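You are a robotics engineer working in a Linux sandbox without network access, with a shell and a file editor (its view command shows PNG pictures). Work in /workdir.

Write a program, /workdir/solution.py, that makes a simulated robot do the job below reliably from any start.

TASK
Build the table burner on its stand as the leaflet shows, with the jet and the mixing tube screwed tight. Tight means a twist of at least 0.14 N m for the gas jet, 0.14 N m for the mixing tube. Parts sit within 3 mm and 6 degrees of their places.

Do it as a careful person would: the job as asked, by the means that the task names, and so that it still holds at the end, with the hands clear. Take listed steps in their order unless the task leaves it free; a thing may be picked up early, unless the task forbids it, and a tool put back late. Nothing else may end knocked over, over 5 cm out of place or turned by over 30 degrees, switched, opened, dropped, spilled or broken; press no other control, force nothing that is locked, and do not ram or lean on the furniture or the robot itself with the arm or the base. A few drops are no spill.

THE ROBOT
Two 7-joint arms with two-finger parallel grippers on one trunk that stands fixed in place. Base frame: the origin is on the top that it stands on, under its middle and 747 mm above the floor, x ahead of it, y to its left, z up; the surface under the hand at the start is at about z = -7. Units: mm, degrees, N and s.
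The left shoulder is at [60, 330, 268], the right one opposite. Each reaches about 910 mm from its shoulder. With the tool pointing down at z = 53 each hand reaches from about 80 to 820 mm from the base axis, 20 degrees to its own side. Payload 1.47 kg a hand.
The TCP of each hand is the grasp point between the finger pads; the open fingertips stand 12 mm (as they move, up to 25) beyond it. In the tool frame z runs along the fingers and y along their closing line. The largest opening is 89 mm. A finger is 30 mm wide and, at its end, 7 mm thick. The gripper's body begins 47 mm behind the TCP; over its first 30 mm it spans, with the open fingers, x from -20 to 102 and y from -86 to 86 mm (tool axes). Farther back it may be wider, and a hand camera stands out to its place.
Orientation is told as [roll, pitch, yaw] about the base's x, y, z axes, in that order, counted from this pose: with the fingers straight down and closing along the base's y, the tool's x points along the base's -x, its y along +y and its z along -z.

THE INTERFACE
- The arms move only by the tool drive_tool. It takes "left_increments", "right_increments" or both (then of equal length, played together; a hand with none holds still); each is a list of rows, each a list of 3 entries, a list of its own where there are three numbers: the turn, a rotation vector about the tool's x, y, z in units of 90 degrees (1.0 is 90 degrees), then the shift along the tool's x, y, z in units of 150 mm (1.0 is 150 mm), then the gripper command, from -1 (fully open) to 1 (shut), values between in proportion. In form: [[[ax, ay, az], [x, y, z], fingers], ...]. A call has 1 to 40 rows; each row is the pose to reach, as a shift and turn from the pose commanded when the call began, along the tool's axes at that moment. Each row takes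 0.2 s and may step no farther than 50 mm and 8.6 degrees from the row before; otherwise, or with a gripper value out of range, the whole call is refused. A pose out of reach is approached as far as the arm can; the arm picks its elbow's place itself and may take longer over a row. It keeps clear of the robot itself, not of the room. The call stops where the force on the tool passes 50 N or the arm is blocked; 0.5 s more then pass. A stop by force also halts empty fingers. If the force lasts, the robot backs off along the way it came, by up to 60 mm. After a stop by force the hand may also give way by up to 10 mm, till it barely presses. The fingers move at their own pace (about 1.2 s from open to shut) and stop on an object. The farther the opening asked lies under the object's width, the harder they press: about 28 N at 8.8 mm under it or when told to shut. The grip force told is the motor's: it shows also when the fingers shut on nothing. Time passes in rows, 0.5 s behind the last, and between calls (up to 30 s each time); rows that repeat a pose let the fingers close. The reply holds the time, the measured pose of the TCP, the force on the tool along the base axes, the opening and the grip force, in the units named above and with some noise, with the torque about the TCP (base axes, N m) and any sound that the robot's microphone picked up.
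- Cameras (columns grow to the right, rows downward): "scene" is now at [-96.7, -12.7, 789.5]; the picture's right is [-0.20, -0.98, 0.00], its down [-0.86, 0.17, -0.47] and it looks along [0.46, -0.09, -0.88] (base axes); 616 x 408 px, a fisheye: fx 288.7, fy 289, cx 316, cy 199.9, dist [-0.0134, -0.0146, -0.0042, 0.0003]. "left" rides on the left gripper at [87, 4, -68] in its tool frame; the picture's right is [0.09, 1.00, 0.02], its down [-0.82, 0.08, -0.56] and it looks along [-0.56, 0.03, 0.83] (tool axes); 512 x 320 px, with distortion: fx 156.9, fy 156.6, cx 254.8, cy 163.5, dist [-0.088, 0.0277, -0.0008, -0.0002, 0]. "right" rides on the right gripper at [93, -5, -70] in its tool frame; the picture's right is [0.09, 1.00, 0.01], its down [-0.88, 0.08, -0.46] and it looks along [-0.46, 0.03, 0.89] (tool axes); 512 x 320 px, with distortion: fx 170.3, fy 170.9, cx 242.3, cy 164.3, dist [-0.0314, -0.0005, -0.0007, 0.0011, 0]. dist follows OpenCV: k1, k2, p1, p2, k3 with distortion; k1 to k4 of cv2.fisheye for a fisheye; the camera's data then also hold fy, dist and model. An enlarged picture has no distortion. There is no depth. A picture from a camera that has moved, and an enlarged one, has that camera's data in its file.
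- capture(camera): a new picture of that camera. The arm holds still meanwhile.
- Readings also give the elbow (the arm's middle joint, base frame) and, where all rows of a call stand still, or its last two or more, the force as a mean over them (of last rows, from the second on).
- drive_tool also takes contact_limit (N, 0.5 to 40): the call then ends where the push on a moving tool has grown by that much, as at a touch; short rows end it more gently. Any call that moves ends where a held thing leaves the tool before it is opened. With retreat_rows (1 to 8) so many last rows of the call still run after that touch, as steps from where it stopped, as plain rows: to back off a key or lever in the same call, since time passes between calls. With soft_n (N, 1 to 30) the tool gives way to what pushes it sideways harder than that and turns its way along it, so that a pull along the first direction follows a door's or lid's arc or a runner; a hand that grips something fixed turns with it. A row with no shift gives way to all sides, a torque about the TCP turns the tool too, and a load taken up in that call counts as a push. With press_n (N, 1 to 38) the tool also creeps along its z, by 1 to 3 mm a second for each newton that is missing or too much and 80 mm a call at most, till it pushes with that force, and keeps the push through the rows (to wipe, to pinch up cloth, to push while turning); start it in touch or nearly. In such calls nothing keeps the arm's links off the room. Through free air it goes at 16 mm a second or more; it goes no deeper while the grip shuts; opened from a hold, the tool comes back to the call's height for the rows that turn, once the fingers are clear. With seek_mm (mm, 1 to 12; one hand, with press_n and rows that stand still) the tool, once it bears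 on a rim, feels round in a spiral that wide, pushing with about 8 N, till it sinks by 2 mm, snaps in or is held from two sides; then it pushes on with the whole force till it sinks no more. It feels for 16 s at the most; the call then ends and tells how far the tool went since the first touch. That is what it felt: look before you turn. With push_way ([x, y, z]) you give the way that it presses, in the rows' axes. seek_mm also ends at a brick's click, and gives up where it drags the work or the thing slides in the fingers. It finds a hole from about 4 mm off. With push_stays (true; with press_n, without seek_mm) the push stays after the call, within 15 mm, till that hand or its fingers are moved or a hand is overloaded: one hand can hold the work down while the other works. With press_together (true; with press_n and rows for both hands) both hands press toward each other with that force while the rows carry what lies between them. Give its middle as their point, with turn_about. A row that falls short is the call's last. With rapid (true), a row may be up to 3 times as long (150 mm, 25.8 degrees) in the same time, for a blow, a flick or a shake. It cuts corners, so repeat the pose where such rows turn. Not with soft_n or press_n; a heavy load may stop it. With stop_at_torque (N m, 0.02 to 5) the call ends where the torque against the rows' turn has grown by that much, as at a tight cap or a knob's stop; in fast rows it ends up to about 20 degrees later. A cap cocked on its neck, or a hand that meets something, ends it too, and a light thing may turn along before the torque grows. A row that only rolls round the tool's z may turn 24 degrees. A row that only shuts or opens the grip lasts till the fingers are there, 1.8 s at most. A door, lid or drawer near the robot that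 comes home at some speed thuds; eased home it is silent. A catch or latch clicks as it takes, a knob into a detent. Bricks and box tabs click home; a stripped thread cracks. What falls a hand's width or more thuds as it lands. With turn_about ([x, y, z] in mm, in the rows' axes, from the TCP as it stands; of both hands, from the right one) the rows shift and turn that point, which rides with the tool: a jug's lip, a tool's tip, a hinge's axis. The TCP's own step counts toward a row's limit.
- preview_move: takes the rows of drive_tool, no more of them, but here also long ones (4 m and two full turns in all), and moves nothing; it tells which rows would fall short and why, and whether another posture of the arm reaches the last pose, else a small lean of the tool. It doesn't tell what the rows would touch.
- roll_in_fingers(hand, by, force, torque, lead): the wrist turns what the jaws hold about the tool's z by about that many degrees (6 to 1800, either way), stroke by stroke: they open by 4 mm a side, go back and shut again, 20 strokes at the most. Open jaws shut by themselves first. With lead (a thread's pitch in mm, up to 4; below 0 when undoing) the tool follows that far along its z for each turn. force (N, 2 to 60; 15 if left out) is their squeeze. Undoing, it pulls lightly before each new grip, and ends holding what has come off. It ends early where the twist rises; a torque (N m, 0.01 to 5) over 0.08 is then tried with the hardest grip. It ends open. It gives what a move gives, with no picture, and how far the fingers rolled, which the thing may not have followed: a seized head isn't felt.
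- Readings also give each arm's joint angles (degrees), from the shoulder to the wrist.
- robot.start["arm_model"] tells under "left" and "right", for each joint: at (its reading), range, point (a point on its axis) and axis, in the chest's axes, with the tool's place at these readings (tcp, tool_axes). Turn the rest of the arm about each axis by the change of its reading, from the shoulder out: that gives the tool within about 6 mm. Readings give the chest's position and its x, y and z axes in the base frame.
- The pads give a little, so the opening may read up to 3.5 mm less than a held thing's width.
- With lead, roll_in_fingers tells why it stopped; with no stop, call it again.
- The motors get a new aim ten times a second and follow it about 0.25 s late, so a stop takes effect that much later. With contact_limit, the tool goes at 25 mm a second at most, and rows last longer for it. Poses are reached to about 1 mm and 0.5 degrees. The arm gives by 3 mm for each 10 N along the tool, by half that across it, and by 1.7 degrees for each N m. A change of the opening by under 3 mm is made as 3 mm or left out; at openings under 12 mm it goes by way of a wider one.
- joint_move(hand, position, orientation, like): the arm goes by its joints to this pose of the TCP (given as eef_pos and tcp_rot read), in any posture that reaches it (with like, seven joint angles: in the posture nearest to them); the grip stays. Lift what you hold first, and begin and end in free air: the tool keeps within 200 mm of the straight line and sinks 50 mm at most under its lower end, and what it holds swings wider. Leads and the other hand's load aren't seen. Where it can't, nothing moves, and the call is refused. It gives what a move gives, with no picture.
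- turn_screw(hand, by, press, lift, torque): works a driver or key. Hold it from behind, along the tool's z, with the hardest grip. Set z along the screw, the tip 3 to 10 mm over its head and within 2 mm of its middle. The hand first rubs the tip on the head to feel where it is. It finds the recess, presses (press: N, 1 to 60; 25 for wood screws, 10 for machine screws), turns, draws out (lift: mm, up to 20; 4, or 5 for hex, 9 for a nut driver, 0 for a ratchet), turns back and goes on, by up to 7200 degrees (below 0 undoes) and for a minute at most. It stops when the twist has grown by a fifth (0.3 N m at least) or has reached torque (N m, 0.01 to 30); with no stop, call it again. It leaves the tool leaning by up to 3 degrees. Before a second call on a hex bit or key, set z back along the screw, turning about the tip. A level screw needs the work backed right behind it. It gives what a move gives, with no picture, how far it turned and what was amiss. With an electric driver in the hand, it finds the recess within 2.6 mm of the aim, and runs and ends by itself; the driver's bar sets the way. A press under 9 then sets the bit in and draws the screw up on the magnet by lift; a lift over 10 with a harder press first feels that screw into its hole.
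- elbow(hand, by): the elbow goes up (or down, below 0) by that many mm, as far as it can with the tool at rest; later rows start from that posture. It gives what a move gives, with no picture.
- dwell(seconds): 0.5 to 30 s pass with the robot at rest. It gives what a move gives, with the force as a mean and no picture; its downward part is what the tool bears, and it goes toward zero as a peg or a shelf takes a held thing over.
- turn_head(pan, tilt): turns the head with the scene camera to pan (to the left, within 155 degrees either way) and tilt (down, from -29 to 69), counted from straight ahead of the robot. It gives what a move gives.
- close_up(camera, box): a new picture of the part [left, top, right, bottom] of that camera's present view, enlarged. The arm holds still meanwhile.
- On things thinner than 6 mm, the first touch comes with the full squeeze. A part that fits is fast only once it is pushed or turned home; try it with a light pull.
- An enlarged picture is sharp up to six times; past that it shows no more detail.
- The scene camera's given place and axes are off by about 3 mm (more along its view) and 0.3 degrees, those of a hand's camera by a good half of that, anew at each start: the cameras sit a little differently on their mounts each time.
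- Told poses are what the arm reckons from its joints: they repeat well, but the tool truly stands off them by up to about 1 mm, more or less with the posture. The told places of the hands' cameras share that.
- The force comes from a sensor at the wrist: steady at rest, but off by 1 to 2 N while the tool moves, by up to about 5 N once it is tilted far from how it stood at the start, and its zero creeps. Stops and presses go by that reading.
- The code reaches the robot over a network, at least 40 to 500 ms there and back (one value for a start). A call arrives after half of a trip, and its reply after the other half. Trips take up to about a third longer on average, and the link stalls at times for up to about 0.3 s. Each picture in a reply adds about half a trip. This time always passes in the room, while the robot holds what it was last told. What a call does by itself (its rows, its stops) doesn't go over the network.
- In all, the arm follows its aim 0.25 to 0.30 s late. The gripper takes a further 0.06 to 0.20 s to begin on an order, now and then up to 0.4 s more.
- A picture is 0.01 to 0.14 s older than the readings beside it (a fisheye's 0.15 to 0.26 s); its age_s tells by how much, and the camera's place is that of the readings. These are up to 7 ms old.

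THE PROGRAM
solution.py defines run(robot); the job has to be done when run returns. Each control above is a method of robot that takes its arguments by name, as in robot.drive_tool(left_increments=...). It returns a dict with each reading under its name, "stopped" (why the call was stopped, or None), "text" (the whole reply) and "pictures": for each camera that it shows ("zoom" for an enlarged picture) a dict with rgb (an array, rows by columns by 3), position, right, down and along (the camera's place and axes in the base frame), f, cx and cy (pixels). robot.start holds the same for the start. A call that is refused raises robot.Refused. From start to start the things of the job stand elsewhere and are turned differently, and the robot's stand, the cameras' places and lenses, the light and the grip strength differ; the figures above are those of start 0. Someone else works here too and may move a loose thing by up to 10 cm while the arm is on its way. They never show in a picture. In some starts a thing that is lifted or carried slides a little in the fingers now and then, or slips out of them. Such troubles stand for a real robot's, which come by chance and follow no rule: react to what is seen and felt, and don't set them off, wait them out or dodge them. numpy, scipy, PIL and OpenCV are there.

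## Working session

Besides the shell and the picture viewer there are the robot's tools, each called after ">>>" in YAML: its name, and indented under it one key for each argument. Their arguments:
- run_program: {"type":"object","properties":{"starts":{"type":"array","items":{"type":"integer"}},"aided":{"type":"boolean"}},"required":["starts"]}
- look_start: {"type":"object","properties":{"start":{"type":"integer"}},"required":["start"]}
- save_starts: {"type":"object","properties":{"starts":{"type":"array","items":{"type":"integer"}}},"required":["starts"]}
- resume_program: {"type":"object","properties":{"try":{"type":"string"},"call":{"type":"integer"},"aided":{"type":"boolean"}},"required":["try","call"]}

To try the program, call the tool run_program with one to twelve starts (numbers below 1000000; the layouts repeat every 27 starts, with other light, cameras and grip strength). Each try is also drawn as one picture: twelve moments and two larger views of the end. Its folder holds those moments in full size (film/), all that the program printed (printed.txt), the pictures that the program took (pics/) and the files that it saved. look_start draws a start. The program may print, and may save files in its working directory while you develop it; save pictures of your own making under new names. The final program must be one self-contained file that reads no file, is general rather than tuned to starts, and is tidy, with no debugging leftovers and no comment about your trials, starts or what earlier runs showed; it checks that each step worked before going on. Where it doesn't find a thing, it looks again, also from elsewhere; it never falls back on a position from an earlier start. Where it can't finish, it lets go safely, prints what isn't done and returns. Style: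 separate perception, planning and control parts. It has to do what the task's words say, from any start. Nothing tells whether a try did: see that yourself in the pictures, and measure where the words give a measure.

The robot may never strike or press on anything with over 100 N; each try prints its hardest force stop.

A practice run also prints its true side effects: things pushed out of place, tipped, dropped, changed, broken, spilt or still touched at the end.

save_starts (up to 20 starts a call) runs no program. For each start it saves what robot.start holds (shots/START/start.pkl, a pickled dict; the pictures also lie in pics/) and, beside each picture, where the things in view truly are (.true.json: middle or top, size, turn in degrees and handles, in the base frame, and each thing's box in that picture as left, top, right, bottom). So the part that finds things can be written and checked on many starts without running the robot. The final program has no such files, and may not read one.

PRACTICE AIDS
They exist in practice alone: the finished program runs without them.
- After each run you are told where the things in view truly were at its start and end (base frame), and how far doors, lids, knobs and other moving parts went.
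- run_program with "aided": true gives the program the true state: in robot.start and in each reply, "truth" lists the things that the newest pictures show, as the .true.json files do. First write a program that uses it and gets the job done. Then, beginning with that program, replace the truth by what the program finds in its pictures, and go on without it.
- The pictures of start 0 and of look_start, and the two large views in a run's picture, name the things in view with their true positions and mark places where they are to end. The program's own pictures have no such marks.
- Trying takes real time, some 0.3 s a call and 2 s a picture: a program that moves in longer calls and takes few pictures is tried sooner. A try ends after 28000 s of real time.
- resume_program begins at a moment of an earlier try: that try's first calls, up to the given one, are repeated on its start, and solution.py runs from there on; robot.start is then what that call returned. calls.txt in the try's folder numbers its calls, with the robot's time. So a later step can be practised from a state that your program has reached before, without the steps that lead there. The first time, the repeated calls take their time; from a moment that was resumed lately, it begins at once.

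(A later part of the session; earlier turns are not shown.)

```bash
cd /workdir && ls runs/025_start139 runs/025_start139/film | head -40; awk -F'[][]' '$2+0>=405 && $2+0<=575' runs/025_start139/log.txt | cut -c1-230 | head -130
```

```text
runs/025_start139:
calls.txt
film
film.png
log.txt
pics
printed.txt
rec.pkl
solution.py

runs/025_start139/film:
00_0s.png
01_39s.png
02_76s.png
03_111s.png
04_225s.png
05_286s.png
06_399s.png
07_518s.png
08_730s.png
09_913s.png
10_1193s.png
11_1302s.png
[ 407]   . drive l {'contact_limit': 4} [493.8, 500.8, 29.7] [0.2, 0.2, -29.5] F [-0.4, -0.2, 0.2] w 27.7 0.1 
[ 409]   . drive l  [493.9, 500.9, 29.8] [0.3, 0.2, -29.5] F [-0.6, -0.2, 0.2] w 15.5 19.7 
[ 411]   . drive l  [494.4, 501.5, 80.2] [0.3, 0.2, -29.5] F [-0.5, -0.2, -1.2] w 15.5 19.5 
[ 411]   T mixing tube [513.0, 490.0, 62.0] tilt 98
[ 414]   . drive l  [491.4, 414.3, 80.0] [0.1, 0.2, -47.4] F [-0.6, 0.0, 0.0] w 8.2 0.1  stopped in row 7 (left hand): the held thing left the tool
[ 414]   T mixing tube [588.0, 407.0, 12.0] tilt 98
[ 414] P Setback: the left hand was stopped: stopped in row 7 (left hand): the held thing left the tool; the commanded pose is now the measured one.
[ 415]   T mixing tube [587.0, 404.0, 12.0] tilt 98
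[ 417]   . drive l  [491.3, 414.3, 79.7] [0.1, 0.2, -47.4] F [-0.7, 0.1, 0.1] w 27.1 0.1 
[ 419]   . drive l  [491.1, 414.0, 130.3] [0.1, 0.1, -47.4] F [-0.5, 0.1, 0.0] w 27.1 0.0 
[ 423]   . joint l  [323.9, 487.1, 321.6] [-1.8, 0.2, -61.2] F [-0.5, -0.2, 0.2] w 27.1 0.0 q [ 30 -47 -40 129 -27  93 119] dq 5
[ 423]  FIND mixing tube [556.55 406.17  14.7 ] az -10 tilt 96.7 0.50 4.9s
[ 431]   . joint r  [282.6, -44.0, 172.9] [0.4, -0.1, -119.9] F [0.2, 0.3, 0.2] w 27.7 0.1 q [ 51 -17   1 144   0  53  -8] dq 1
[ 432]  LOC46 review_burner burner stand score 0.77 foot [264.2  -71.49  -0.17] d [0.22 0.02 0.09] az 22 tilt 0.3 dang 0.3
[ 432]  LOC47 <genexpr> mixing tube score 0.21 foot [262.65 -69.65  46.31] d [-0.76 -1.04 -9.13] az -75 tilt 5.6 dang 5.6
[ 432]  LOC48 <genexpr> mixing tube score 0.20 foot [265.53 -59.47  63.56] d [5.65 5.01 7.13] az -58 tilt 15.7 dang 15.7
[ 432]  LOC49 <genexpr> gas jet score 0.89 foot [264.74 -71.2   43.45] d [0.57 0.36 0.84] az 69 tilt 0.4 dang 0.4
[ 432]  LOC50 <genexpr> gas jet score 0.89 foot [264.74 -71.2   43.45] d [0.57 0.36 0.84] az 69 tilt 0.4 dang 0.4
[ 436]   . joint r  [324.2, -487.9, 322.7] [-1.3, -1.4, -168.7] F [0.4, 0.3, 0.2] w 27.7 0.0 q [ 32 -48 -41 128 -28  94 -10] dq 3
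[ 460]   . joint l  [352.5, 101.0, 277.7] [-0.1, -0.1, -120.1] F [-0.3, 0.1, 0.2] w 27.1 0.0 q [ 37 -20   1 129   0  71  98] dq 1
[ 472]   . joint l  [425.8, 320.6, 277.5] [0.1, -0.2, -150.1] F [-0.5, -0.2, -0.1] w 27.1 0.0 q [  1 -22   0 130   0  72  31] dq 0
[ 479]   . joint l  [324.1, 486.8, 321.4] [-0.1, -2.3, -152.1] F [-0.5, -0.1, 0.0] w 27.1 0.1 q [ 34 -49 -42 128 -29  95  30] dq 1
[ 481]   . joint r  [333.2, -146.5, 278.2] [0.0, -0.3, -89.9] F [0.6, 0.1, 0.3] w 27.7 0.0 q [ 34 -29   0 136   0  73 -56] dq 0
[ 488]   . joint r  [324.6, -485.7, 321.6] [-2.0, -0.5, -121.1] F [0.2, 0.4, 0.1] w 27.7 0.0 q [ 33 -49 -41 128 -29  94 -57] dq 2
[ 491]   . joint l  [391.1, 404.5, 277.6] [0.0, -0.2, 120.0] F [-0.4, 0.0, -0.1] w 27.1 0.1 q [ 29 -33 -33 134 -18  76 -55] dq 1
[ 498]   . joint l  [324.4, 487.1, 321.5] [2.0, -0.2, 121.8] F [-0.3, 0.1, -0.1] w 27.1 0.2 q [ 33 -49 -41 128 -29  94 -57] dq 2
[ 500]   . joint r  [332.6, -386.9, 277.5] [0.0, -0.2, -90.1] F [0.4, 0.1, 0.0] w 27.7 0.0 q [ 34 -50 -32 142 -24  84 -76] dq 1
[ 507]   . joint r  [324.5, -487.9, 322.2] [-2.0, 0.3, -101.1] F [0.3, 0.2, -0.1] w 27.7 0.0 q [ 33 -49 -41 128 -29  94 -77] dq 2
[ 509]   . joint l  [230.2, 54.0, 277.4] [-0.1, 0.1, 120.2] F [-0.3, 0.0, 0.0] w 27.1 0.1 q [ 58 -30   0 137   0  73  -1] dq 0
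[ 518]   . joint l  [298.8, 74.2, 186.9] [0.1, 0.0, 120.2] F [-0.3, -0.1, 0.2] w 27.1 0.0 q [ 47 -20   0 144   0  56 -13] dq 0
[ 520]  LOC51 inspect mixing tube score 0.35 foot [273.44 105.83   9.81] d [ 1.46 -2.16  9.99] az 59 tilt 4.1 dang 4.2
[ 520]  ANY 0.43 [283.1   93.53  38.82] az 131 tilt 137.7
[ 525]   . joint l  [323.3, 487.9, 321.7] [1.4, -1.3, 164.1] F [-0.7, -0.2, 0.2] w 27.1 0.0 q [ 32 -49 -41 128 -28  94 -15] dq 3
[ 528]   . joint r  [173.2, -37.2, 277.5] [0.2, 0.0, -90.2] F [0.3, 0.1, -0.1] w 27.7 0.1 q [ 67 -32   1 138   1  74 -22] dq 2
[ 535]   . joint r  [325.4, -485.9, 321.4] [-1.5, -1.5, -154.9] F [0.3, 0.1, -0.1] w 27.7 0.0 q [ 34 -49 -42 128 -29  94 -23] dq 1
[ 537]   . joint l  [250.2, 467.8, 277.3] [-0.1, 0.3, 149.9] F [-0.3, -0.2, -0.1] w 27.1 0.0 q [ 10 -60 -29 147 -25  90 -35] dq 1
[ 544]   . joint l  [324.9, 487.4, 321.3] [2.0, -1.2, 141.3] F [-0.5, -0.4, -0.2] w 27.1 0.0 q [ 36 -50 -43 128 -31  96 -35] dq 1
[ 546]   . joint r  [249.8, -465.4, 278.4] [0.1, 0.2, -150.0] F [0.3, 0.1, -0.1] w 27.7 0.0 q [ 11 -61 -29 147 -25  90 -35] dq 1
[ 553]   . joint r  [324.9, -487.3, 321.8] [-2.0, -0.9, -142.2] F [0.3, 0.1, -0.4] w 27.7 0.1 q [ 36 -51 -43 128 -30  95 -34] dq 1
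[ 556]   . joint l  [447.6, 229.1, 277.0] [0.2, 0.1, 59.9] F [-0.2, 0.0, -0.2] w 27.1 0.0 q [  15  -15   -1  124    0   71 -105] dq 0
[ 567]   . joint l  [323.9, 487.2, 320.8] [1.5, 1.6, 71.7] F [-0.1, 0.1, 0.1] w 27.1 0.0 q [  34  -50  -42  128  -29   94 -106] dq 1
[ 570]   . joint r  [446.4, -230.4, 277.7] [-0.2, 0.1, -60.1] F [0.3, 0.1, -0.2] w 27.7 0.0 q [  15  -15   -1  124    0   71 -105] dq 0
[ 571] P Setback: the mixing tube is nowhere to be seen.
```

```bash
cd /workdir && cat dev/src/35_survey.py
```

```text
@dataclass
class Slab:
    """A rectangular footprint on the table; x of its frame points away from the robot."""
    frame: Frame
    depth: float
    width: float

    def outside_by(self, points):
        local = self.frame.to_local(points)
        return np.maximum(abs(local[..., 0]) - self.depth / 2, abs(local[..., 1]) - self.width / 2)


class Bench:
    """What is known about the workplace."""

    def __init__(self):
        self.scale, self.table = 1.0, -5.0
        self.boards, self.leaflet = [], None
        self.poses, self.built = {}, []

    def solid(self, part):
        return Solid(part, self.scale)

    def middle(self, part):
        return self.solid(part).middle(self.poses[part])

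    def others(self, *parts):
        """The solids and poses of all things but these."""
        return [(self.solid(other), pose) for other, pose in self.poses.items() if other not in parts]

    def seat(self, part):
        """Where the part's foot is once it is home."""
        return self.poses[STAND].at(part.seat * self.scale)

    def mouth(self, part):
        """The middle of its host's top, where the part's foot has to enter."""
        return self.seat(part.host) + self.solid(part.host).length * UP

    def burner_top(self):
        return max(self.seat(part)[2] + self.solid(part).length for part in (STAND, *self.built))

    def move_stand(self, foot):
        shift = (foot - self.poses[STAND].origin) * (1, 1, 0)
        for part in (STAND, *self.built):
            self.poses[part] = self.poses[part].shifted(shift)

    def is_over_seat(self, part, height):
        """Whether the part stands straight on the burner's axis, no more than height over its seat."""
        pose = self.poses.get(part)
        if pose is None:
            return False
        (x, y, z), lean = pose.origin - self.seat(part), angle_between(pose.axis, UP)
        return math.hypot(x, y) < 4.5 + lean / 2 and -4.5 < z < height and lean < part.lean

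    def is_seated(self, part):
        return self.is_over_seat(part, 2.5)

    def is_placed(self, part):
        """Whether the part is seated, or stands on its thread."""
        return self.is_over_seat(part, self.mouth(part)[2] - self.seat(part)[2] - 1 if part.threaded else 4)

    def is_possible(self, part, pose):
        """Whether the part could rest there: sunk into nothing, and not afloat."""
        solid = self.solid(part)
        middle = solid.middle(pose)
        clearance = min(self.solid(other).distance(self.poses[other], middle) for other in (STAND, *self.built))
        if clearance < 0:
            return pose.origin[2] > self.seat(part)[2] - 4.5
        height = middle[2] - solid.depth_under_middle(pose.axis) - self.table
        return height > -8 and (height < 32 or clearance < solid.extent)

    def ground(self, points):
        """The height of the table or board under each point."""
        on_board = np.zeros(points.shape[:-1], bool)
        for board in self.boards:
            on_board |= board.outside_by(points) < 0
        return self.table + on_board * BOARD_HEIGHT * self.scale


class Survey:
    """Finds things in a view of the whole table or a large part of it."""
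    REGION = ((40, 680), (-660, 660))
    STEP, TILE, SHORTLIST = 2.5, 80.0, 18
    LEAST, SURE = 0.28, 0.42        # scores

    def __init__(self, view, bench):
        self.view, self.bench, self.tints = view, bench, view.tints()
        x, y = np.meshgrid(*(np.arange(low, high, self.STEP) for low, high in self.REGION))
        spots = np.c_[x.ravel(), y.ravel(), np.full(x.size, bench.table)]
        self.spots = spots[view.shows(spots)]
        self.pixel = view.pixel_size(self.spots.mean(0))
        self.unexplained = np.ones(view.ridges.shape, np.float32)

    def _patches(self, mask, height):
        """The convex outlines, on a level plane, of the mask's large patches; largest first."""
        kernel = np.ones((round(14 / self.pixel) | 1,) * 2, np.uint8)
        mask = cv2.medianBlur(mask.astype(np.uint8), 5)
        mask = cv2.morphologyEx(cv2.morphologyEx(mask, cv2.MORPH_CLOSE, kernel), cv2.MORPH_OPEN, kernel)
        contours, _ = cv2.findContours(mask, cv2.RETR_EXTERNAL, cv2.CHAIN_APPROX_SIMPLE)
        return [self.view.cast(cv2.approxPolyDP(cv2.convexHull(contour), 6, True)[:, 0], height)
                for contour in sorted(contours, key=cv2.contourArea, reverse=True)
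                if cv2.contourArea(contour) * self.pixel ** 2 > 100 ** 2]

    def boards(self):
        felt = (self.tints[..., 1] - self.tints[..., 0] > 0.15) & (self.tints[..., 2] < 0)
        side, found = BOARD_SIDE * self.bench.scale, []
        for outline in self._patches(felt, self.bench.table + BOARD_HEIGHT):
            centre, size, angle = cv2.minAreaRect(outline[:, :2].astype(np.float32))
            if 0.6 * side < min(size) and max(size) < 1.4 * side:
                found.append(Slab(Frame(np.r_[centre, self.bench.table], turn_about(UP, angle)), side, side))
        return found

    def leaflet(self):
        """The leaflet's footprint, from the lower edge of its bright sheet at the back of the table."""
        back = self.spots[(self.spots[:, 0] > self.REGION[0][1] - 120) & (abs(self.spots[:, 1]) < 200)]
        paper = np.percentile(self.tints[self.view.index(back)][:, 2], 75)
        for outline in self._patches(self.tints[..., 2] > 0.7 * paper, self.bench.table):
            spans = np.roll(outline, -1, 0) - outline
            middles = outline + spans / 2
            for k in np.flatnonzero(middles[:, 0] < outline[:, 0].mean()):
                width = np.linalg.norm(spans[k])
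                if 250 < width < 550 and abs(spans[k, 1]) > 0.9 * width and middles[k, 0] > 300:
                    away = unit(np.cross(spans[k], UP)) * np.sign(spans[k, 1])
                    front = Frame.along(middles[k], UP, away)
                    corners = front.to_local(outline)
                    ends = corners[corners[:, 0] < 25, 1]
                    width = np.ptp(ends)
                    centre = front.to_world(np.array([LEAFLET_DEPTH * width, ends.min() + ends.max(), 0]) / 2)
                    return Slab(Frame(centre, front.axes), LEAFLET_DEPTH * width, width)
        return None

    def account_for(self, part, pose):
        """Takes a found thing's edges out of later searches."""
        points, _ = self.bench.solid(part).edges(pose, self.view.eye, 3.0)
        cv2.fillConvexPoly(self.unexplained, cv2.convexHull(np.int32(self.view.project(points) + 0.5)), 0)

    def skip_unchanged(self, earlier):
        """Takes all that looks as it did in an earlier view from the same place out of later searches."""
        changed = np.uint8(abs(self.tints - earlier.tints()).max(2) > 0.07)
        self.unexplained *= cv2.dilate(cv2.erode(changed, np.ones((3, 3))), np.ones((13, 13)))

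    def _likely_spots(self, solid, suited, count):
        """The places round which the picture has the most edges on suited pixels."""
        window = (round(2.4 * solid.radius / self.pixel) | 1,) * 2
        evidence = cv2.blur(edge_strength(self.view.ridges, solid.faint_edge) * suited, window)
        spots = self.spots[self.bench.leaflet.outside_by(self.spots) > 0]
        spots[:, 2] = self.bench.ground(spots)
        strengths = evidence[self.view.index(spots + UP * min(solid.radius, solid.length / 2))]
        return spots[np.argsort(-strengths)[:np.clip(np.sum(strengths > 1e-4), 1, count)]]

    def _grounded(self, solid, pose):
        """Slides a standing pose along the line of sight until it rests on a board, or else on the table."""
        bench, middle = self.bench, solid.middle(pose)
        on_board, on_table = (self.view.cast(self.view.project(middle[None]), bench.table + rise + solid.length / 2)[0]
                              for rise in (BOARD_HEIGHT * bench.scale, 0))
        borne = any(board.outside_by(on_board) < solid.radius / 2 for board in bench.boards)
        return pose.shifted((on_board if borne else on_table) - middle)

    def check(self, part, pose):
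        """Fits the part from a pose, and scores it by its edges and its colour."""
        solid = self.bench.solid(part)
        sighting = fit(self.view, solid, pose, (5, 0.5, 0.1 if is_standing(pose) else 8))
        middle = solid.middle(sighting.pose)
        points, _ = solid.edges(sighting.pose, self.view.eye, 2.0)
        tint = np.median(self.tints[self.view.index(middle + 0.85 * (points - middle))], axis=0)
        return Sighting(self._grounded(solid, sighting.pose) if is_standing(pose) else sighting.pose,
                        sighting.score * float(0.5 + 0.5 * likeness(tint, part)))

    def sightings(self, part, tilts):
        """The best matches for the part at any of the tilts."""
        solid = self.bench.solid(part)
        axes = resting_axes(solid, tilts)
        suited = np.float32(likeness(self.tints, part)) * self.unexplained
        self.view.attend(cv2.dilate(np.minimum(0.3 * self.unexplained + 1.5 * suited, 1), np.ones((3, 3))))
        spots = self._likely_spots(solid, suited, 4000 if len(axes) > 1 else 20000)
        tiles = np.floor(spots[:, :2] / self.TILE) @ (1, 1000)
        scanned = []
        for tile in np.unique(tiles):
            hits = [hit for axis in axes for hit in
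                    scan(self.view, solid, axis, spots[tiles == tile] + UP * solid.depth_under_middle(axis), self.STEP)]
            scanned += sorted(hits, key=lambda hit: -hit[0])[:self.SHORTLIST // 3]
        return [self.check(part, pose) for pose in shortlist(solid, scanned, self.SHORTLIST)]

    def suspects(self, part, count):
        """Up to so many poses, well apart, at which the part may lie; the likeliest first."""
        for other, pose in self.bench.poses.items():
            if other is not STAND:
                self.account_for(other, pose)
        poses = []
        while len(poses) < count:
            sighting = best_of(self.sightings(part, (0,)) + self.sightings(part, part.tilts))
            if sighting.score < 0.8 * self.LEAST:
                break
            poses.append(sighting.pose)
            self.account_for(part, sighting.pose)
        return poses

    def find(self, part):
        """The likeliest sighting of the part. A thing that is still in its last place is not searched for."""
        known, found = self.bench.poses.get(part), []
        if known:
            again = self.check(part, known)
            if again.pose.distance_to(known) < 6:
                found.append(Sighting(known, again.score))
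                if again.score > self.SURE:
                    return found[0]
        found += self.sightings(part, (0,))
        if part.tilts and best_of(found).score < 0.6:
            found += [Sighting(lying.pose, 0.9 * lying.score) for lying in self.sightings(part, part.tilts)]
        return best_of(found)
```

```bash
cd /workdir && cat dev/src/40_planning.py
```

```text
# ----------------------------------------------------------------------------------------------
# Planning: grasps, places, postures and routes that keep the arm clear of everything.
# ----------------------------------------------------------------------------------------------

FULL_OPENING = 89.0
JAW_PLAY = 12.0             # how much wider than a part the jaws are as they come and go
PAD_HALF_WIDTH, PAD_LENGTH = 15.0, 38.0
PARK_POSTURE = (35, -50, -42, 128, -30, 95)
RIGHTING_LEANS = (12, 19, 25, 32, 45, 55, 63)       # of the hand, toward the top end of a lying part


def fingertip_reach(opening):
    """How far the fingertips stand beyond the TCP; they swing on links as they shut."""
    return math.sqrt(55 ** 2 - (opening / 2 - 9) ** 2) - 30


def finger_points(opening, tip):
    """Points on the edges and faces of both fingers, in the tool frame."""
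    section = [(thickness, back) for back in (0, 5) for thickness in (0, 7)]
    section += [(thickness, back) for back in (11, 20, 30, 40, 52) for thickness in (0, 15)]
    return np.array([(x, side * (opening / 2 + thickness), tip - back) for side in (-1, 1)
                     for x in np.linspace(-PAD_HALF_WIDTH, PAD_HALF_WIDTH, 5) for thickness, back in section])


@functools.lru_cache
def hand_balls(opening, tip):
    """Balls (x, y, z, radius) that cover the hand, in the tool frame."""
    knuckles = [(x, side * (opening / 2 + out), z, 18) for side in (-1, 1) for x in (-6, 6)
                for out, z in ((12, -35), (26, -50), (26, -70), (12, -90))]
    palm = [(0, y, -76, 28) for y in (-25, 0, 25)]
    camera = [(x, 0, z, 27) for x, z in ((45, -76), (68, -70), (88, -64), (88, -84), (70, -110), (50, -130))]
    body = [(0, 0, z, 58) for z in (-125, -165, -205)]
    return np.r_[np.pad(finger_points(opening, tip), ((0, 0), (0, 1))), knuckles, palm, camera, body]


def solid_balls(solid, pose):
    """Balls that cover a held part."""
    rings = [(radius * math.cos(angle), radius * math.sin(angle), height)
             for share in (0, 0.33, 0.67) for radius, height in solid.corners + share * solid.sides
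             for angle in np.radians(range(0, 360, 45))]
    return np.pad(pose.to_world(np.unique(np.round(np.array(rings) / 4) * 4, axis=0)), ((0, 0), (0, 1)))


def tool_for_look(mount, point, yaw, lean, distance):
    """The tool frame from which the hand camera sees the point past the fingers."""
    axes = Frame.along(point, -UP, -direction(yaw)).axes @ turn_about((0, 1, 0), lean)
    return Frame(point - axes @ (mount.origin + distance * direction(180, 30)), axes)


def rolled(pose, step):
    """A standing pose in all its turns about its own axis."""
    return [pose.facing(direction(yaw)) for yaw in range(0, 360, step)]


class Chain:
    """The kinematics of one arm. All methods work on batches of postures."""
    WILLINGNESS = np.array([1, 1, 0.3, 1, 1, 1, 6])     # how readily each joint moves in a search
    MARGINS = np.array([12, 8, 12, 2, 12, 8, 18])       # kept from the ends of each joint's range

    def __init__(self, model, chest):
        self.zero = np.array(model["at"])
        self.low, self.high = np.array(model["range"]).T
        self.points = chest.to_world(np.array(model["point"] + [model["tcp"]]))
        self.axes = unit(model["axis"]) @ chest.axes.T
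        self.tool_axes = chest.axes @ Rotation.from_matrix(np.array(model["tool_axes"]).T).as_matrix()
        self.shoulder = self.points[0]

    def forward(self, postures):
        """The joints' places with the TCP as the last, the joints' axes, and the tool's axes."""
        angles = np.radians(np.atleast_2d(postures) - self.zero)
        turn = np.tile(np.eye(3), (len(angles), 1, 1))
        points, axes = [np.tile(self.shoulder, (len(angles), 1))], []
        for k, axis in enumerate(self.axes):
            axes.append(turn @ axis)
            cross, angle = np.cross(np.eye(3), axis), angles[:, k, None, None]
            turn = turn @ (np.eye(3) + np.sin(angle) * cross + (1 - np.cos(angle)) * (cross @ cross))
            points.append(points[-1] + turn @ (self.points[k + 1] - self.points[k]))
        return np.stack(points, 1), np.stack(axes, 1), turn @ self.tool_axes

    def tool(self, posture):
        points, _, axes = self.forward(posture)
        return Frame(points[0, -1], axes[0])

    def seeds(self, tool):
        """Postures to search from: facing the tool, with the elbow swung to various places."""
        x, y, _ = tool.at(-250) - self.shoulder
        facing = math.degrees(math.atan2(y, x)) * self.axes[0, 2]
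        lean = np.interp(math.hypot(x, y), (150, 650), (-25, 50))
        return [(facing - 0.8 * swing, lean, swing, 145 - lean, 0, 45, 0) for swing in (0, -35, 35, -75, 75)]

    def solve(self, tools, seeds):
        """The posture for each tool frame that is found from its seed, and its strain; infinite where it fails."""
        origins, axes = np.array([tool.origin for tool in tools]), np.array([tool.axes for tool in tools])
        postures = np.array(seeds, float)
        for _ in range(22):
            points, joint_axes, tool_axes = self.forward(postures)
            turns = Rotation.from_matrix(axes @ tool_axes.transpose(0, 2, 1)).as_rotvec()
            misses = np.c_[(origins - points[:, -1]) / 300, turns]
            effects = np.dstack([np.cross(joint_axes, points[:, -1:] - points[:, :-1]) / 300, joint_axes])
            willing = effects * self.WILLINGNESS[:, None] ** 2
            system = effects.transpose(0, 2, 1) @ willing + 0.002 * np.eye(6)
            steps = np.degrees(willing @ np.linalg.solve(system, misses[..., None]))[..., 0]
            steps[:, :6] /= np.maximum(abs(steps[:, :6]).max(1, keepdims=True) / 25, 1)
            postures[:, :6] = np.clip(postures + steps, self.low, self.high)[:, :6]
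            postures[:, 6] = (postures[:, 6] + steps[:, 6] + 180) % 360 - 180
        room = np.minimum(postures - self.low, self.high - postures) - self.MARGINS
        agility = np.linalg.svd(effects, compute_uv=False)[:, -1]
        strain = np.exp(-np.maximum(room, 0) / 12).sum(1) + 0.15 / (agility + 1e-6)
        strain += (postures[:, 2] / 100) ** 2 + (postures[:, 4] / 130) ** 2
        good = (np.linalg.norm(misses, axis=1) < 0.004) & (room.min(1) > 0) & (agility > 0.08)
        return postures, np.where(good, strain, np.inf)


class Room:
    """Distances to all that the arm must not touch."""
    FLOOR_GAIN = 5.0        # heights are known well, so a gap over the table or a board counts this many times
    SIDE_ROOM = 340.0       # how far the arms may go outward of their shoulders
    MAST_RADIUS, BASE_RADIUS, PLATE_SIDE = 90.0, 72.0, 160.0

    def __init__(self, bench, shoulders, without=()):
        self.bench, self.shoulders, self.things = bench, shoulders, bench.others(*without)

    def _furniture(self, points):
        """The leaflet, the wall that it leans on, and the bounds at the sides."""
        leaflet = self.bench.leaflet
        x, y, z = leaflet.frame.to_local(points).T
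        slope = unit((-LEAFLET_HEIGHT, 0.9 * LEAFLET_DEPTH))
        yield np.max([slope[0] * (x + leaflet.depth / 2) + slope[1] * z, abs(y) - leaflet.width / 2,
                      z - LEAFLET_HEIGHT * leaflet.width], axis=0)
        corners = leaflet.frame.to_world(np.array([(leaflet.depth, side * leaflet.width, 0) for side in (-1, 1)]) / 2)
        yield np.max(corners[:, 0] - 0.15 * abs(points[:, 1:2] - corners[:, 1]), axis=1) - points[:, 0]
        yield abs(self.shoulders[0][1]) + self.SIDE_ROOM - abs(points[:, 1])

    def _robot(self, points):
        """The camera mast, which leans back, and the arms' columns on their plates."""
        yield np.hypot(points[:, 0] + 0.25 * points[:, 2], points[:, 1]) - self.MAST_RADIUS
        for shoulder in self.shoulders:
            offset = points - shoulder
            yield np.maximum(np.linalg.norm(offset[:, :2], axis=1), offset[:, 2]) - self.BASE_RADIUS
            yield np.maximum(abs(offset[:, :2]).max(1) - self.PLATE_SIDE / 2, self.FLOOR_GAIN * points[:, 2])

    def _floor(self, points, radii):
        over_table = points[:, 2] - radii - self.bench.table
        yield self.FLOOR_GAIN * over_table
        for board in self.bench.boards:
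            over_board = over_table - BOARD_HEIGHT * self.bench.scale
            yield np.maximum(board.outside_by(points) - radii, self.FLOOR_GAIN * over_board)

    def gaps(self, centres, radii, far=60.0):
        """The least gap, up to far, for each line of balls."""
        points = centres.reshape(-1, 3)
        radii = np.broadcast_to(radii, centres.shape[:-1]).ravel()
        gaps = np.min([*self._furniture(points), *self._robot(points)], axis=0) - radii
        gaps = np.min([gaps, *self._floor(points, radii)], axis=0, initial=far)
        for solid, pose in self.things:
            apart = np.linalg.norm(points - solid.middle(pose), axis=1) - solid.extent
            near = apart - radii < gaps
            gaps[near] = np.minimum(gaps[near], solid.distance(pose, points[near]) - radii[near])
        return gaps.reshape(len(centres), -1).min(1)

    def hand_gaps(self, tools, balls):
        return self.gaps(np.array([tool.to_world(balls[:, :3]) for tool in tools]), balls[:, 3])

    def arm_gaps(self, chain, postures, balls):
        """The least gap of arm and hand in each posture, counting the arm's own shoulder housing."""
        points, axes, tool_axes = chain.forward(postures)
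        links = np.stack([points[:, 2], points[:, 6]] + [points[:, 3] + share * (points[:, 4] - points[:, 3])
                                                         for share in np.linspace(0, 1, 5)], 1)
        hand = points[:, -1:] + balls[:, :3] @ tool_axes.transpose(0, 2, 1)
        centres, radii = np.concatenate([links, hand], 1), np.r_[[62.0] * links.shape[1], balls[:, 3]]
        housing = chain.shoulder - 70 * axes[:, 1] * chain.axes[0, 2]
        own = np.min(np.linalg.norm(centres - housing[:, None], axis=2) - radii, axis=1) - self.BASE_RADIUS
        return np.minimum(self.gaps(centres, radii), own)


@dataclass
class Grip:
    """How the jaws hold a part."""
    part: Part
    width: float
    in_hand: Frame          # the part's frame in the tool frame
    cost: float = 0.0
    for_fitting: bool = False


@dataclass
class Move:
    """Go by the joints to the entry, and from there in a straight line to the goal."""
    side: str
    posture: np.ndarray
    entry: Frame
    goal: Frame
    cost: float
    grip: Grip = None


def crowding(gaps):
    """What it costs to work with so little room."""
    return np.where(gaps > 0, 8 * np.exp(-np.maximum(gaps, 0) / 5) + np.exp(-np.maximum(gaps, 0) / 25), np.inf)


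def grip_from_above(part, scale, band, offset=0):
    """The grip along the axis, which may lie off the pads' middle."""
    radius, low, _ = scale * np.array(band)
    foot = low + fingertip_reach(2 * radius)
    return Grip(part, 2 * radius, Frame.along((offset, 0, foot), -UP, (1, 0, 0)), 0.15 * abs(offset), True)


def floor_gap(solid, grip, up):
    """How far the hand stays over a floor on which the held part rests; up is given in the tool frame."""
    balls = hand_balls(grip.width + JAW_PLAY, fingertip_reach(grip.width))
    depth = solid.depth_under_middle(direction(0, angle_between(grip.in_hand.axis, up)))
    return np.min((balls[:, :3] - solid.middle(grip.in_hand)) @ up - balls[:, 3]) + depth


def release_height(gap):
    """How far over the floor a part has to be let go, where the fingers reach lower than it does."""
    return np.clip(1.5 - gap, 0, 6)


def slanted_grips(part, scale, slant):
    """Grips in which the axis crosses the pads at a slant, with a long enough line of contact."""
    solid, axis = Solid(part, scale), -direction(0, slant)
    for band, offset, bite in itertools.product(part.bands, (-10, -5, 0, 5, 10), (4, 8, 14, 22)):
        radius, low, high = scale * np.array(band)
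        tip = fingertip_reach(2 * radius)
        in_hand = Frame.along(np.array([offset, 0, tip - bite]) - axis * (low + high) / 2, axis, (1e-3, 0, -1))
        x, _, z = in_hand.to_world(np.arange(low, high)[:, None] * UP).T
        contact = np.sum((abs(x) < PAD_HALF_WIDTH - 1) & (z < tip - 1) & (z > tip - PAD_LENGTH))
        balls = hand_balls(2 * radius, tip)
        play = min(np.min(solid.distance(in_hand.shifted(error * axis), balls[:, :3]) - balls[:, 3])
                   for error in (-2.5, 2.5))
        if contact >= 7 and play > -0.5:
            grip = Grip(part, 2 * radius, in_hand, 18 / contact + 2 / bite)
            if abs(slant) < 90:
                grip.cost += np.interp(floor_gap(solid, grip, axis), (-5.5, -4, 2.5), (10, 2, 0))
            yield grip


def righting_grips(part, scale):
    """For several leans of the hand, the best grip in which to take the lying part and stand it up."""
    solid = Solid(part, scale)
    for lean, sign in itertools.product(RIGHTING_LEANS, (-1, 1)):
        up = -direction(0, -sign * lean)
        yield from sorted(slanted_grips(part, scale, sign * (part.tilts[0] - lean)),
                          key=lambda grip: grip.cost + crowding(Room.FLOOR_GAIN * floor_gap(solid, grip, up)))[:1]


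def endwise_grips(part, solid, pose):
    """Grips on the two ends of a lying part, for where there is no room at its sides."""
    tilt, way = angle_between(pose.axis, UP), unit(pose.axis * (1, 1, 0))
    ahead, behind = (solid.depth_under_middle(direction(0, 90 + sign * tilt)) for sign in (1, -1))
    width, centre = ahead + behind, solid.middle(pose) + way * (ahead - behind) / 2
    grips = []
    for sign, lean, offset, bite in itertools.product((-1, 1), (-25, 0, 25), (-7, 0, 7), (3, 8)):
        tool = Frame.along(centre, turn_about(way, lean) @ -UP, sign * np.cross(way, UP))
        tool = tool.shifted(tool.axes @ (offset, 0, bite - fingertip_reach(min(width, FULL_OPENING))))
        grips.append(Grip(part, width, tool.inverse() @ pose, 4 + 0.15 * abs(offset) + 2 / bite))
    return grips if width + JAW_PLAY < FULL_OPENING else []


class Planner:
    """Chooses moves from the bench as it is known and the postures in which the arms stand."""
    STAND_OFF, TRAVEL_GAP = 55.0, 22.0

    def __init__(self, bench, chains, postures):
        self.bench, self.chains, self.postures = bench, chains, postures
        self._places = {}

    def room(self, *without):
        return Room(self.bench, [chain.shoulder for chain in self.chains.values()], without)

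    def _moves(self, side, entries, goals, costs, balls, room, most=None):
        """The moves that this arm can make, cheapest first, each with the index of its goal."""
        chain = self.chains[side]
        options = [(k, seed) for k in np.argsort(costs)[:most] if np.isfinite(costs[k])
                   for seed in chain.seeds(goals[k])]
        if not options:
            return []
        indices, seeds = zip(*options)
        at_goal, goal_strain = chain.solve([goals[k] for k in indices], seeds)
        at_entry, entry_strain = chain.solve([entries[k] for k in indices], at_goal)
        totals = np.take(costs, indices) + np.maximum(goal_strain, entry_strain)
        totals += np.linalg.norm((at_entry - self.postures(side)) * (1, 1, 1, 1, 1, 1, 0.5), axis=1) / 200
        totals[abs(at_entry - at_goal).max(1) > 50] = np.inf
        alive = np.flatnonzero(np.isfinite(totals))
        if len(alive):
            totals[alive] += 0.5 * crowding(room.arm_gaps(chain, at_goal[alive], balls[balls[:, 3] > 0]))
            totals[alive] += 0.5 * crowding(room.arm_gaps(chain, at_entry[alive], balls))
        moves = {}
        for option in np.argsort(totals):
            k = indices[option]
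            if np.isfinite(totals[option]) and k not in moves:
                moves[k] = Move(side, at_entry[option], entries[k], goals[k], totals[option])
        return list(moves.items())

    def _visits(self, side, tools, balls, room):
        return dict(self._moves(side, tools, tools, crowding(room.hand_gaps(tools, balls) - 10), balls, room))

    def viewpoints(self, side, tools):
        """Ways to bring the open hand to any of the tool frames, best first."""
        balls = hand_balls(FULL_OPENING, fingertip_reach(FULL_OPENING))
        return list(self._visits(side, tools, balls, self.room()).values())

    def _grasps(self, part, options, sides=SIDES):
        """Moves for the (grip, frame of the part) options, cheapest first."""
        solid, room, found = self.bench.solid(part), self.room(part), []
        for width in {grip.width for grip, _ in options}:
            grips, frames = zip(*(option for option in options if option[0].width == width))
            tip = fingertip_reach(width)
            balls = hand_balls(width + JAW_PLAY, tip)
            goals = [frame @ grip.in_hand.inverse() for grip, frame in zip(grips, frames)]
            overlaps = [tip - solid.middle(grip.in_hand)[2] + solid.depth_under_middle(grip.in_hand.axis)
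                        for grip in grips]
            entries = [goal.shifted(-goal.axis * (overlap + self.STAND_OFF)) for goal, overlap in zip(goals, overlaps)]
            gaps = np.min([room.hand_gaps([goal.shifted(share * (entry.origin - goal.origin))
                                           for goal, entry in zip(goals, entries)], balls)
                           for share in (0, 0.3, 0.65)], axis=0)
            costs = crowding(gaps) + [grip.cost + 4 * abs(goal.axes[2, 1]) for grip, goal in zip(grips, goals)]
            cheapest = {(frames[k], *np.round(goals[k].axes, 2).flat): k for k in np.argsort(-costs)}
            costs[np.setdiff1d(range(len(costs)), list(cheapest.values()))] = np.inf
            for side in sides:
                found += [replace(move, grip=grips[k]) for k, move in
                          self._moves(side, entries, goals, costs, balls, room)]
        return sorted(found, key=lambda move: move.cost)

    def _straight_options(self, part):
        """The pairs of a grip and a frame of the part in which the hand comes down along the part's axis."""
        pose = self.bench.poses[part]
        grips = [grip_from_above(part, self.bench.scale, part.bands[0], offset) for offset in (0, -7, 7)]
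        return list(itertools.product(grips, rolled(pose, 10))) if angle_between(pose.axis, UP) < 12 else []

    def _slanted_options(self, part):
        """The other pairs of a grip and a frame of the part in which the hand comes from somewhere above."""
        pose, solid = self.bench.poses[part], self.bench.solid(part)
        if is_standing(pose):
            frames, leans, options = rolled(pose, 20), (12, 25, 45, 63), []
        else:
            frames = [end.facing(turn_about(end.axis, flip + roll) @ UP)
                      for end in [pose] + [solid.reversed(pose)] * part.reversible
                      for flip in (0, 180) for roll in (-15, 0, 15)]
            leans = (-25, -12, 0, *RIGHTING_LEANS)
            options = [(grip, pose) for grip in endwise_grips(part, solid, pose)]
        for lean, sign in itertools.product(leans, (-1, 1)):
            slant = sign * (angle_between(pose.axis, UP) - lean)
            options += itertools.product(slanted_grips(part, self.bench.scale, slant), frames)
        return [(grip, frame) for grip, frame in options if (frame.axes @ grip.in_hand.axes[2])[2] < -0.35]

    def grasps(self, part):
        """Ways to take the part, best first: so that it can be fitted, or else put down better."""
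        plans = self._plans(part, self._straight_options(part))
        if not any(plan.cost < 8 for plan in plans):
            plans += self._plans(part, self._slanted_options(part))
        return sorted(plans, key=lambda plan: plan.cost)

    def _plans(self, part, options):
        """The better grasps among the options, with the cost of what follows them added."""
        plans, sequels = [], {}
        for move in self._grasps(part, options):
            if len(plans) > 8 and move.cost + 3 > min(plan.cost for plan in plans) and not move.grip.for_fitting:
                break
            kind = (move.side, move.grip.width, self._suits_fitting(move.grip), *np.round(move.grip.in_hand.axis, 2))
            if kind not in sequels:
                sequels[kind] = self._sequel(move.side, move.grip)
            cost, for_fitting = sequels[kind]
            if np.isfinite(cost):
                plans.append(replace(move, cost=move.cost + cost, grip=replace(move.grip, for_fitting=for_fitting)))
        return plans

    def _sequel(self, side, grip):
        """What it costs to go on from a grip, and whether the part is then fitted at once."""
        if self._suits_fitting(grip):
            fittings = self.fittings(side, grip)
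            if fittings:
                return fittings[0].cost, True
        return min((move.cost for move in self.set_downs(side, grip)), default=np.inf), False

    def _suits_fitting(self, grip):
        """Whether the grip is straight enough, and lets the part get home before the fingers meet its host."""
        bench, part = self.bench, grip.part
        tool = Frame(bench.seat(part)) @ grip.in_hand.inverse()
        fingers = tool.to_world(finger_points(grip.width, fingertip_reach(grip.width)))
        gap = bench.solid(part.host).distance(Frame(bench.seat(part.host)), fingers).min()
        return gap > 1.5 and angle_between(tool.axis, -UP) < (5 if part.threaded else 30)

    def _screwing_grip(self, part):
        return grip_from_above(part, self.bench.scale, max(part.bands))

    def screw_holds(self, part):
        """Ways to bring the jaws round the widest wall of a part that stands on its thread."""
        upright = Frame(np.r_[self.bench.middle(part.host)[:2], self.bench.poses[part].origin[2]])
        return self._grasps(part, [(self._screwing_grip(part), frame) for frame in rolled(upright, 10)])

    def in_the_sweep(self, part):
        """The loose parts that the hand would brush while it screws this one."""
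        bench, grip = self.bench, self._screwing_grip(part)
        balls = hand_balls(grip.width + JAW_PLAY, fingertip_reach(grip.width))
        swept = np.array([(frame @ grip.in_hand.inverse()).to_world(balls[:, :3])
                          for frame in rolled(Frame(bench.seat(part)), 10)])
        later = [other for other in BUILD_ORDER[BUILD_ORDER.index(part) + 1:] if other in bench.poses]
        return [other for other in later
                if np.min(bench.solid(other).distance(bench.poses[other], swept) - balls[:, 3]) < 5]

    def _placings(self, side, grip, frames, rise, margin, further_costs=0.0):
        """Moves that bring the held part down to any of the frames, cheapest first."""
        room = self.room(grip.part)
        balls = hand_balls(grip.width + JAW_PLAY, fingertip_reach(grip.width))
        goals = [frame @ grip.in_hand.inverse() for frame in frames]
        drops = release_height(np.array([np.min(goal.to_world(balls[:, :3])[:, 2] - balls[:, 3]) for goal in goals])
                               - self.bench.ground(np.array([frame.origin for frame in frames])))
        goals = [goal.shifted(drop * UP) for goal, drop in zip(goals, drops)]
        entries = [goal.shifted(rise * UP) for goal in goals]
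        gaps = np.minimum(room.hand_gaps(goals, balls),
                          room.hand_gaps([goal.shifted(-self.STAND_OFF * goal.axis) for goal in goals], balls))
        costs = crowding(gaps - margin) + 0.4 * drops + further_costs
        return [move for _, move in self._moves(side, entries, goals, costs, balls, room, most=100)]

    def _free_spots(self, part, side):
        """Level places with room all round, within easy reach of the arm."""
        bench = self.bench
        spots = grid_around(np.array([330.0, 0, 0]), 450, 15)
        spots = spots[spots[:, 0] > 170]
        spots[:, 2] = bench.ground(spots)
        reach = np.linalg.norm((spots - self.chains[side].shoulder)[:, :2], axis=1)
        costs = 0.2 * abs(reach - 380) - self.room(part).gaps((spots + 25 * UP)[:, None], 0, far=100)
        costs[np.linalg.norm(spots - bench.poses[STAND].origin, axis=1) < 165] += 100
        for board in bench.boards:
            costs[abs(board.outside_by(spots)) < 45] += 100
        chosen = []
        for _ in range(4):
            chosen.append(spots[np.argmin(costs)])
            costs[np.linalg.norm(spots - chosen[-1], axis=1) < 60] += 100
        return chosen

    def _resting_places(self, part, side):
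        """Frames in which the part may be left on a free spot, and what it costs to go on from each."""
        solid, scale, spots = self.bench.solid(part), self.bench.scale, self._free_spots(part, side)
        standing, grip = [], grip_from_above(part, scale, part.bands[0])
        for frames in (rolled(Frame(spot), 20) for spot in spots):
            for move in self._grasps(part, [(grip, frame) for frame in frames])[:1]:
                standing += [(frame, move.cost) for frame in frames]
        places = standing + [(solid.reversed(frame), cost + 30) for frame, cost in standing]
        lying = [solid.centred(spot + solid.depth_under_middle(axis) * UP, axis).facing(UP)
                 for spot in spots for axis in (direction(yaw, part.tilts[0]) for yaw in range(0, 360, 20))]
        for grip in righting_grips(part, scale):
            for onward in self._leavings(side, grip, standing)[:1]:
                places += [(move.goal @ grip.in_hand, move.cost + onward.cost + 1)
                           for move in self._grasps(part, [(grip, frame) for frame in lying], [side])[:30]]
        return places

    def _leavings(self, side, grip, places):
        """Moves that leave the held part in any of the places, with the hand on the side that its x points to."""
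        grip = replace(grip, in_hand=grip.in_hand.facing((1e-3, 0, -1)))
        places = [(frame, cost) for frame, cost in places if (frame.axes @ grip.in_hand.axes[2])[2] < 0]
        if not places:
            return []
        frames, costs = zip(*places)
        return self._placings(side, grip, frames, 45, 2, costs)

    def set_downs(self, side, grip):
        """Ways to stand the held part on a free spot, or else to leave it so that it is easy to stand up."""
        key = (grip.part, side, *(pose for _, pose in self.bench.others(grip.part)))
        if key not in self._places:
            self._places[key] = self._resting_places(grip.part, side)
        return self._leavings(side, grip, self._places[key])

    def fittings(self, side, grip, toward=None):
        """Ways to lower the held part onto its seat; with toward, so that one of its holes faces that way."""
        seat = Frame(self.bench.seat(grip.part))
        frames = rolled(seat, 10)
        if toward is not None:
            frames = [seat.facing(turn_about(UP, angle) @ toward) for angle in range(0, 360, 90)]
        headroom = 20 + self.bench.solid(grip.part).length / 4
        return self._placings(side, grip, frames, self.bench.burner_top() + headroom - seat.origin[2], -8)

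    def way_out(self, tool, balls, way, *without):
        """The nearest pose along that way in which the hand is well clear, or else the clearest."""
        tools = [tool.shifted(distance * way) for distance in range(50, 140, 20)]
        return tools[np.argmax(np.minimum(self.room(*without).hand_gaps(tools, balls), self.TRAVEL_GAP + 8))]

    def _passable(self, chain, start, goal, balls, room, least):
        steps = np.linspace(start, goal, math.ceil(abs(goal - start).max() / 2.5) + 2)
        tcps = chain.forward(steps)[0][:, -1]
        detour = np.linalg.norm(tcps - np.linspace(tcps[0], tcps[-1], len(tcps)), axis=1).max()
        if detour > 150 or tcps[:, 2].min() < min(tcps[0, 2], tcps[-1, 2]) - 30:
            return False
        gaps = room.arm_gaps(chain, steps, balls)
        from_ends = np.minimum(gaps[0] + 2 * np.arange(len(gaps)), gaps[-1] + 2 * np.arange(len(gaps))[::-1])
        return bool(np.all(gaps >= np.minimum(from_ends - 6, least)))

    def route(self, side, goal, balls, *without):
        """Postures that lead to the goal in joint moves, with up to two stopovers."""
        chain, room, start = self.chains[side], self.room(*without), self.postures(side)
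        ends = [start, goal, (start + goal) / 2]
        shifts = np.array([(0, 0, 70), (0, 0, 160), (0, 0, 260), (-80, 0, 110), (120, 0, 110)])
        raised = [(chain.tool(end).shifted(shift), end) for end in ends
                  for shift in (*shifts, -70 * chain.tool(end).axis)]
        stopovers = list(chain.solve(*zip(*raised))[0])
        stopovers += [np.r_[swing, PARK_POSTURE[1:], end[6]] for swing in (35, 70) for end in ends]
        stopovers = list(itertools.compress(stopovers, room.arm_gaps(chain, stopovers, balls) > self.TRAVEL_GAP))
        nodes = [start, goal] + stopovers
        paths = [(0, *via, 1) for count in range(3) for via in itertools.permutations(range(2, len(nodes)), count)]
        paths.sort(key=lambda path: sum(20 + np.linalg.norm(nodes[a] - nodes[b]) for a, b in zip(path, path[1:])))
        passable = functools.cache(lambda a, b, least: self._passable(chain, nodes[a], nodes[b], balls, room, least))
        for least, path in itertools.product((self.TRAVEL_GAP, 6), paths):
            if all(passable(a, b, least) for a, b in zip(path, path[1:])):
                return [nodes[k] for k in path[1:]]
        raise NoWay(f"the {side} arm has no clear way")
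```

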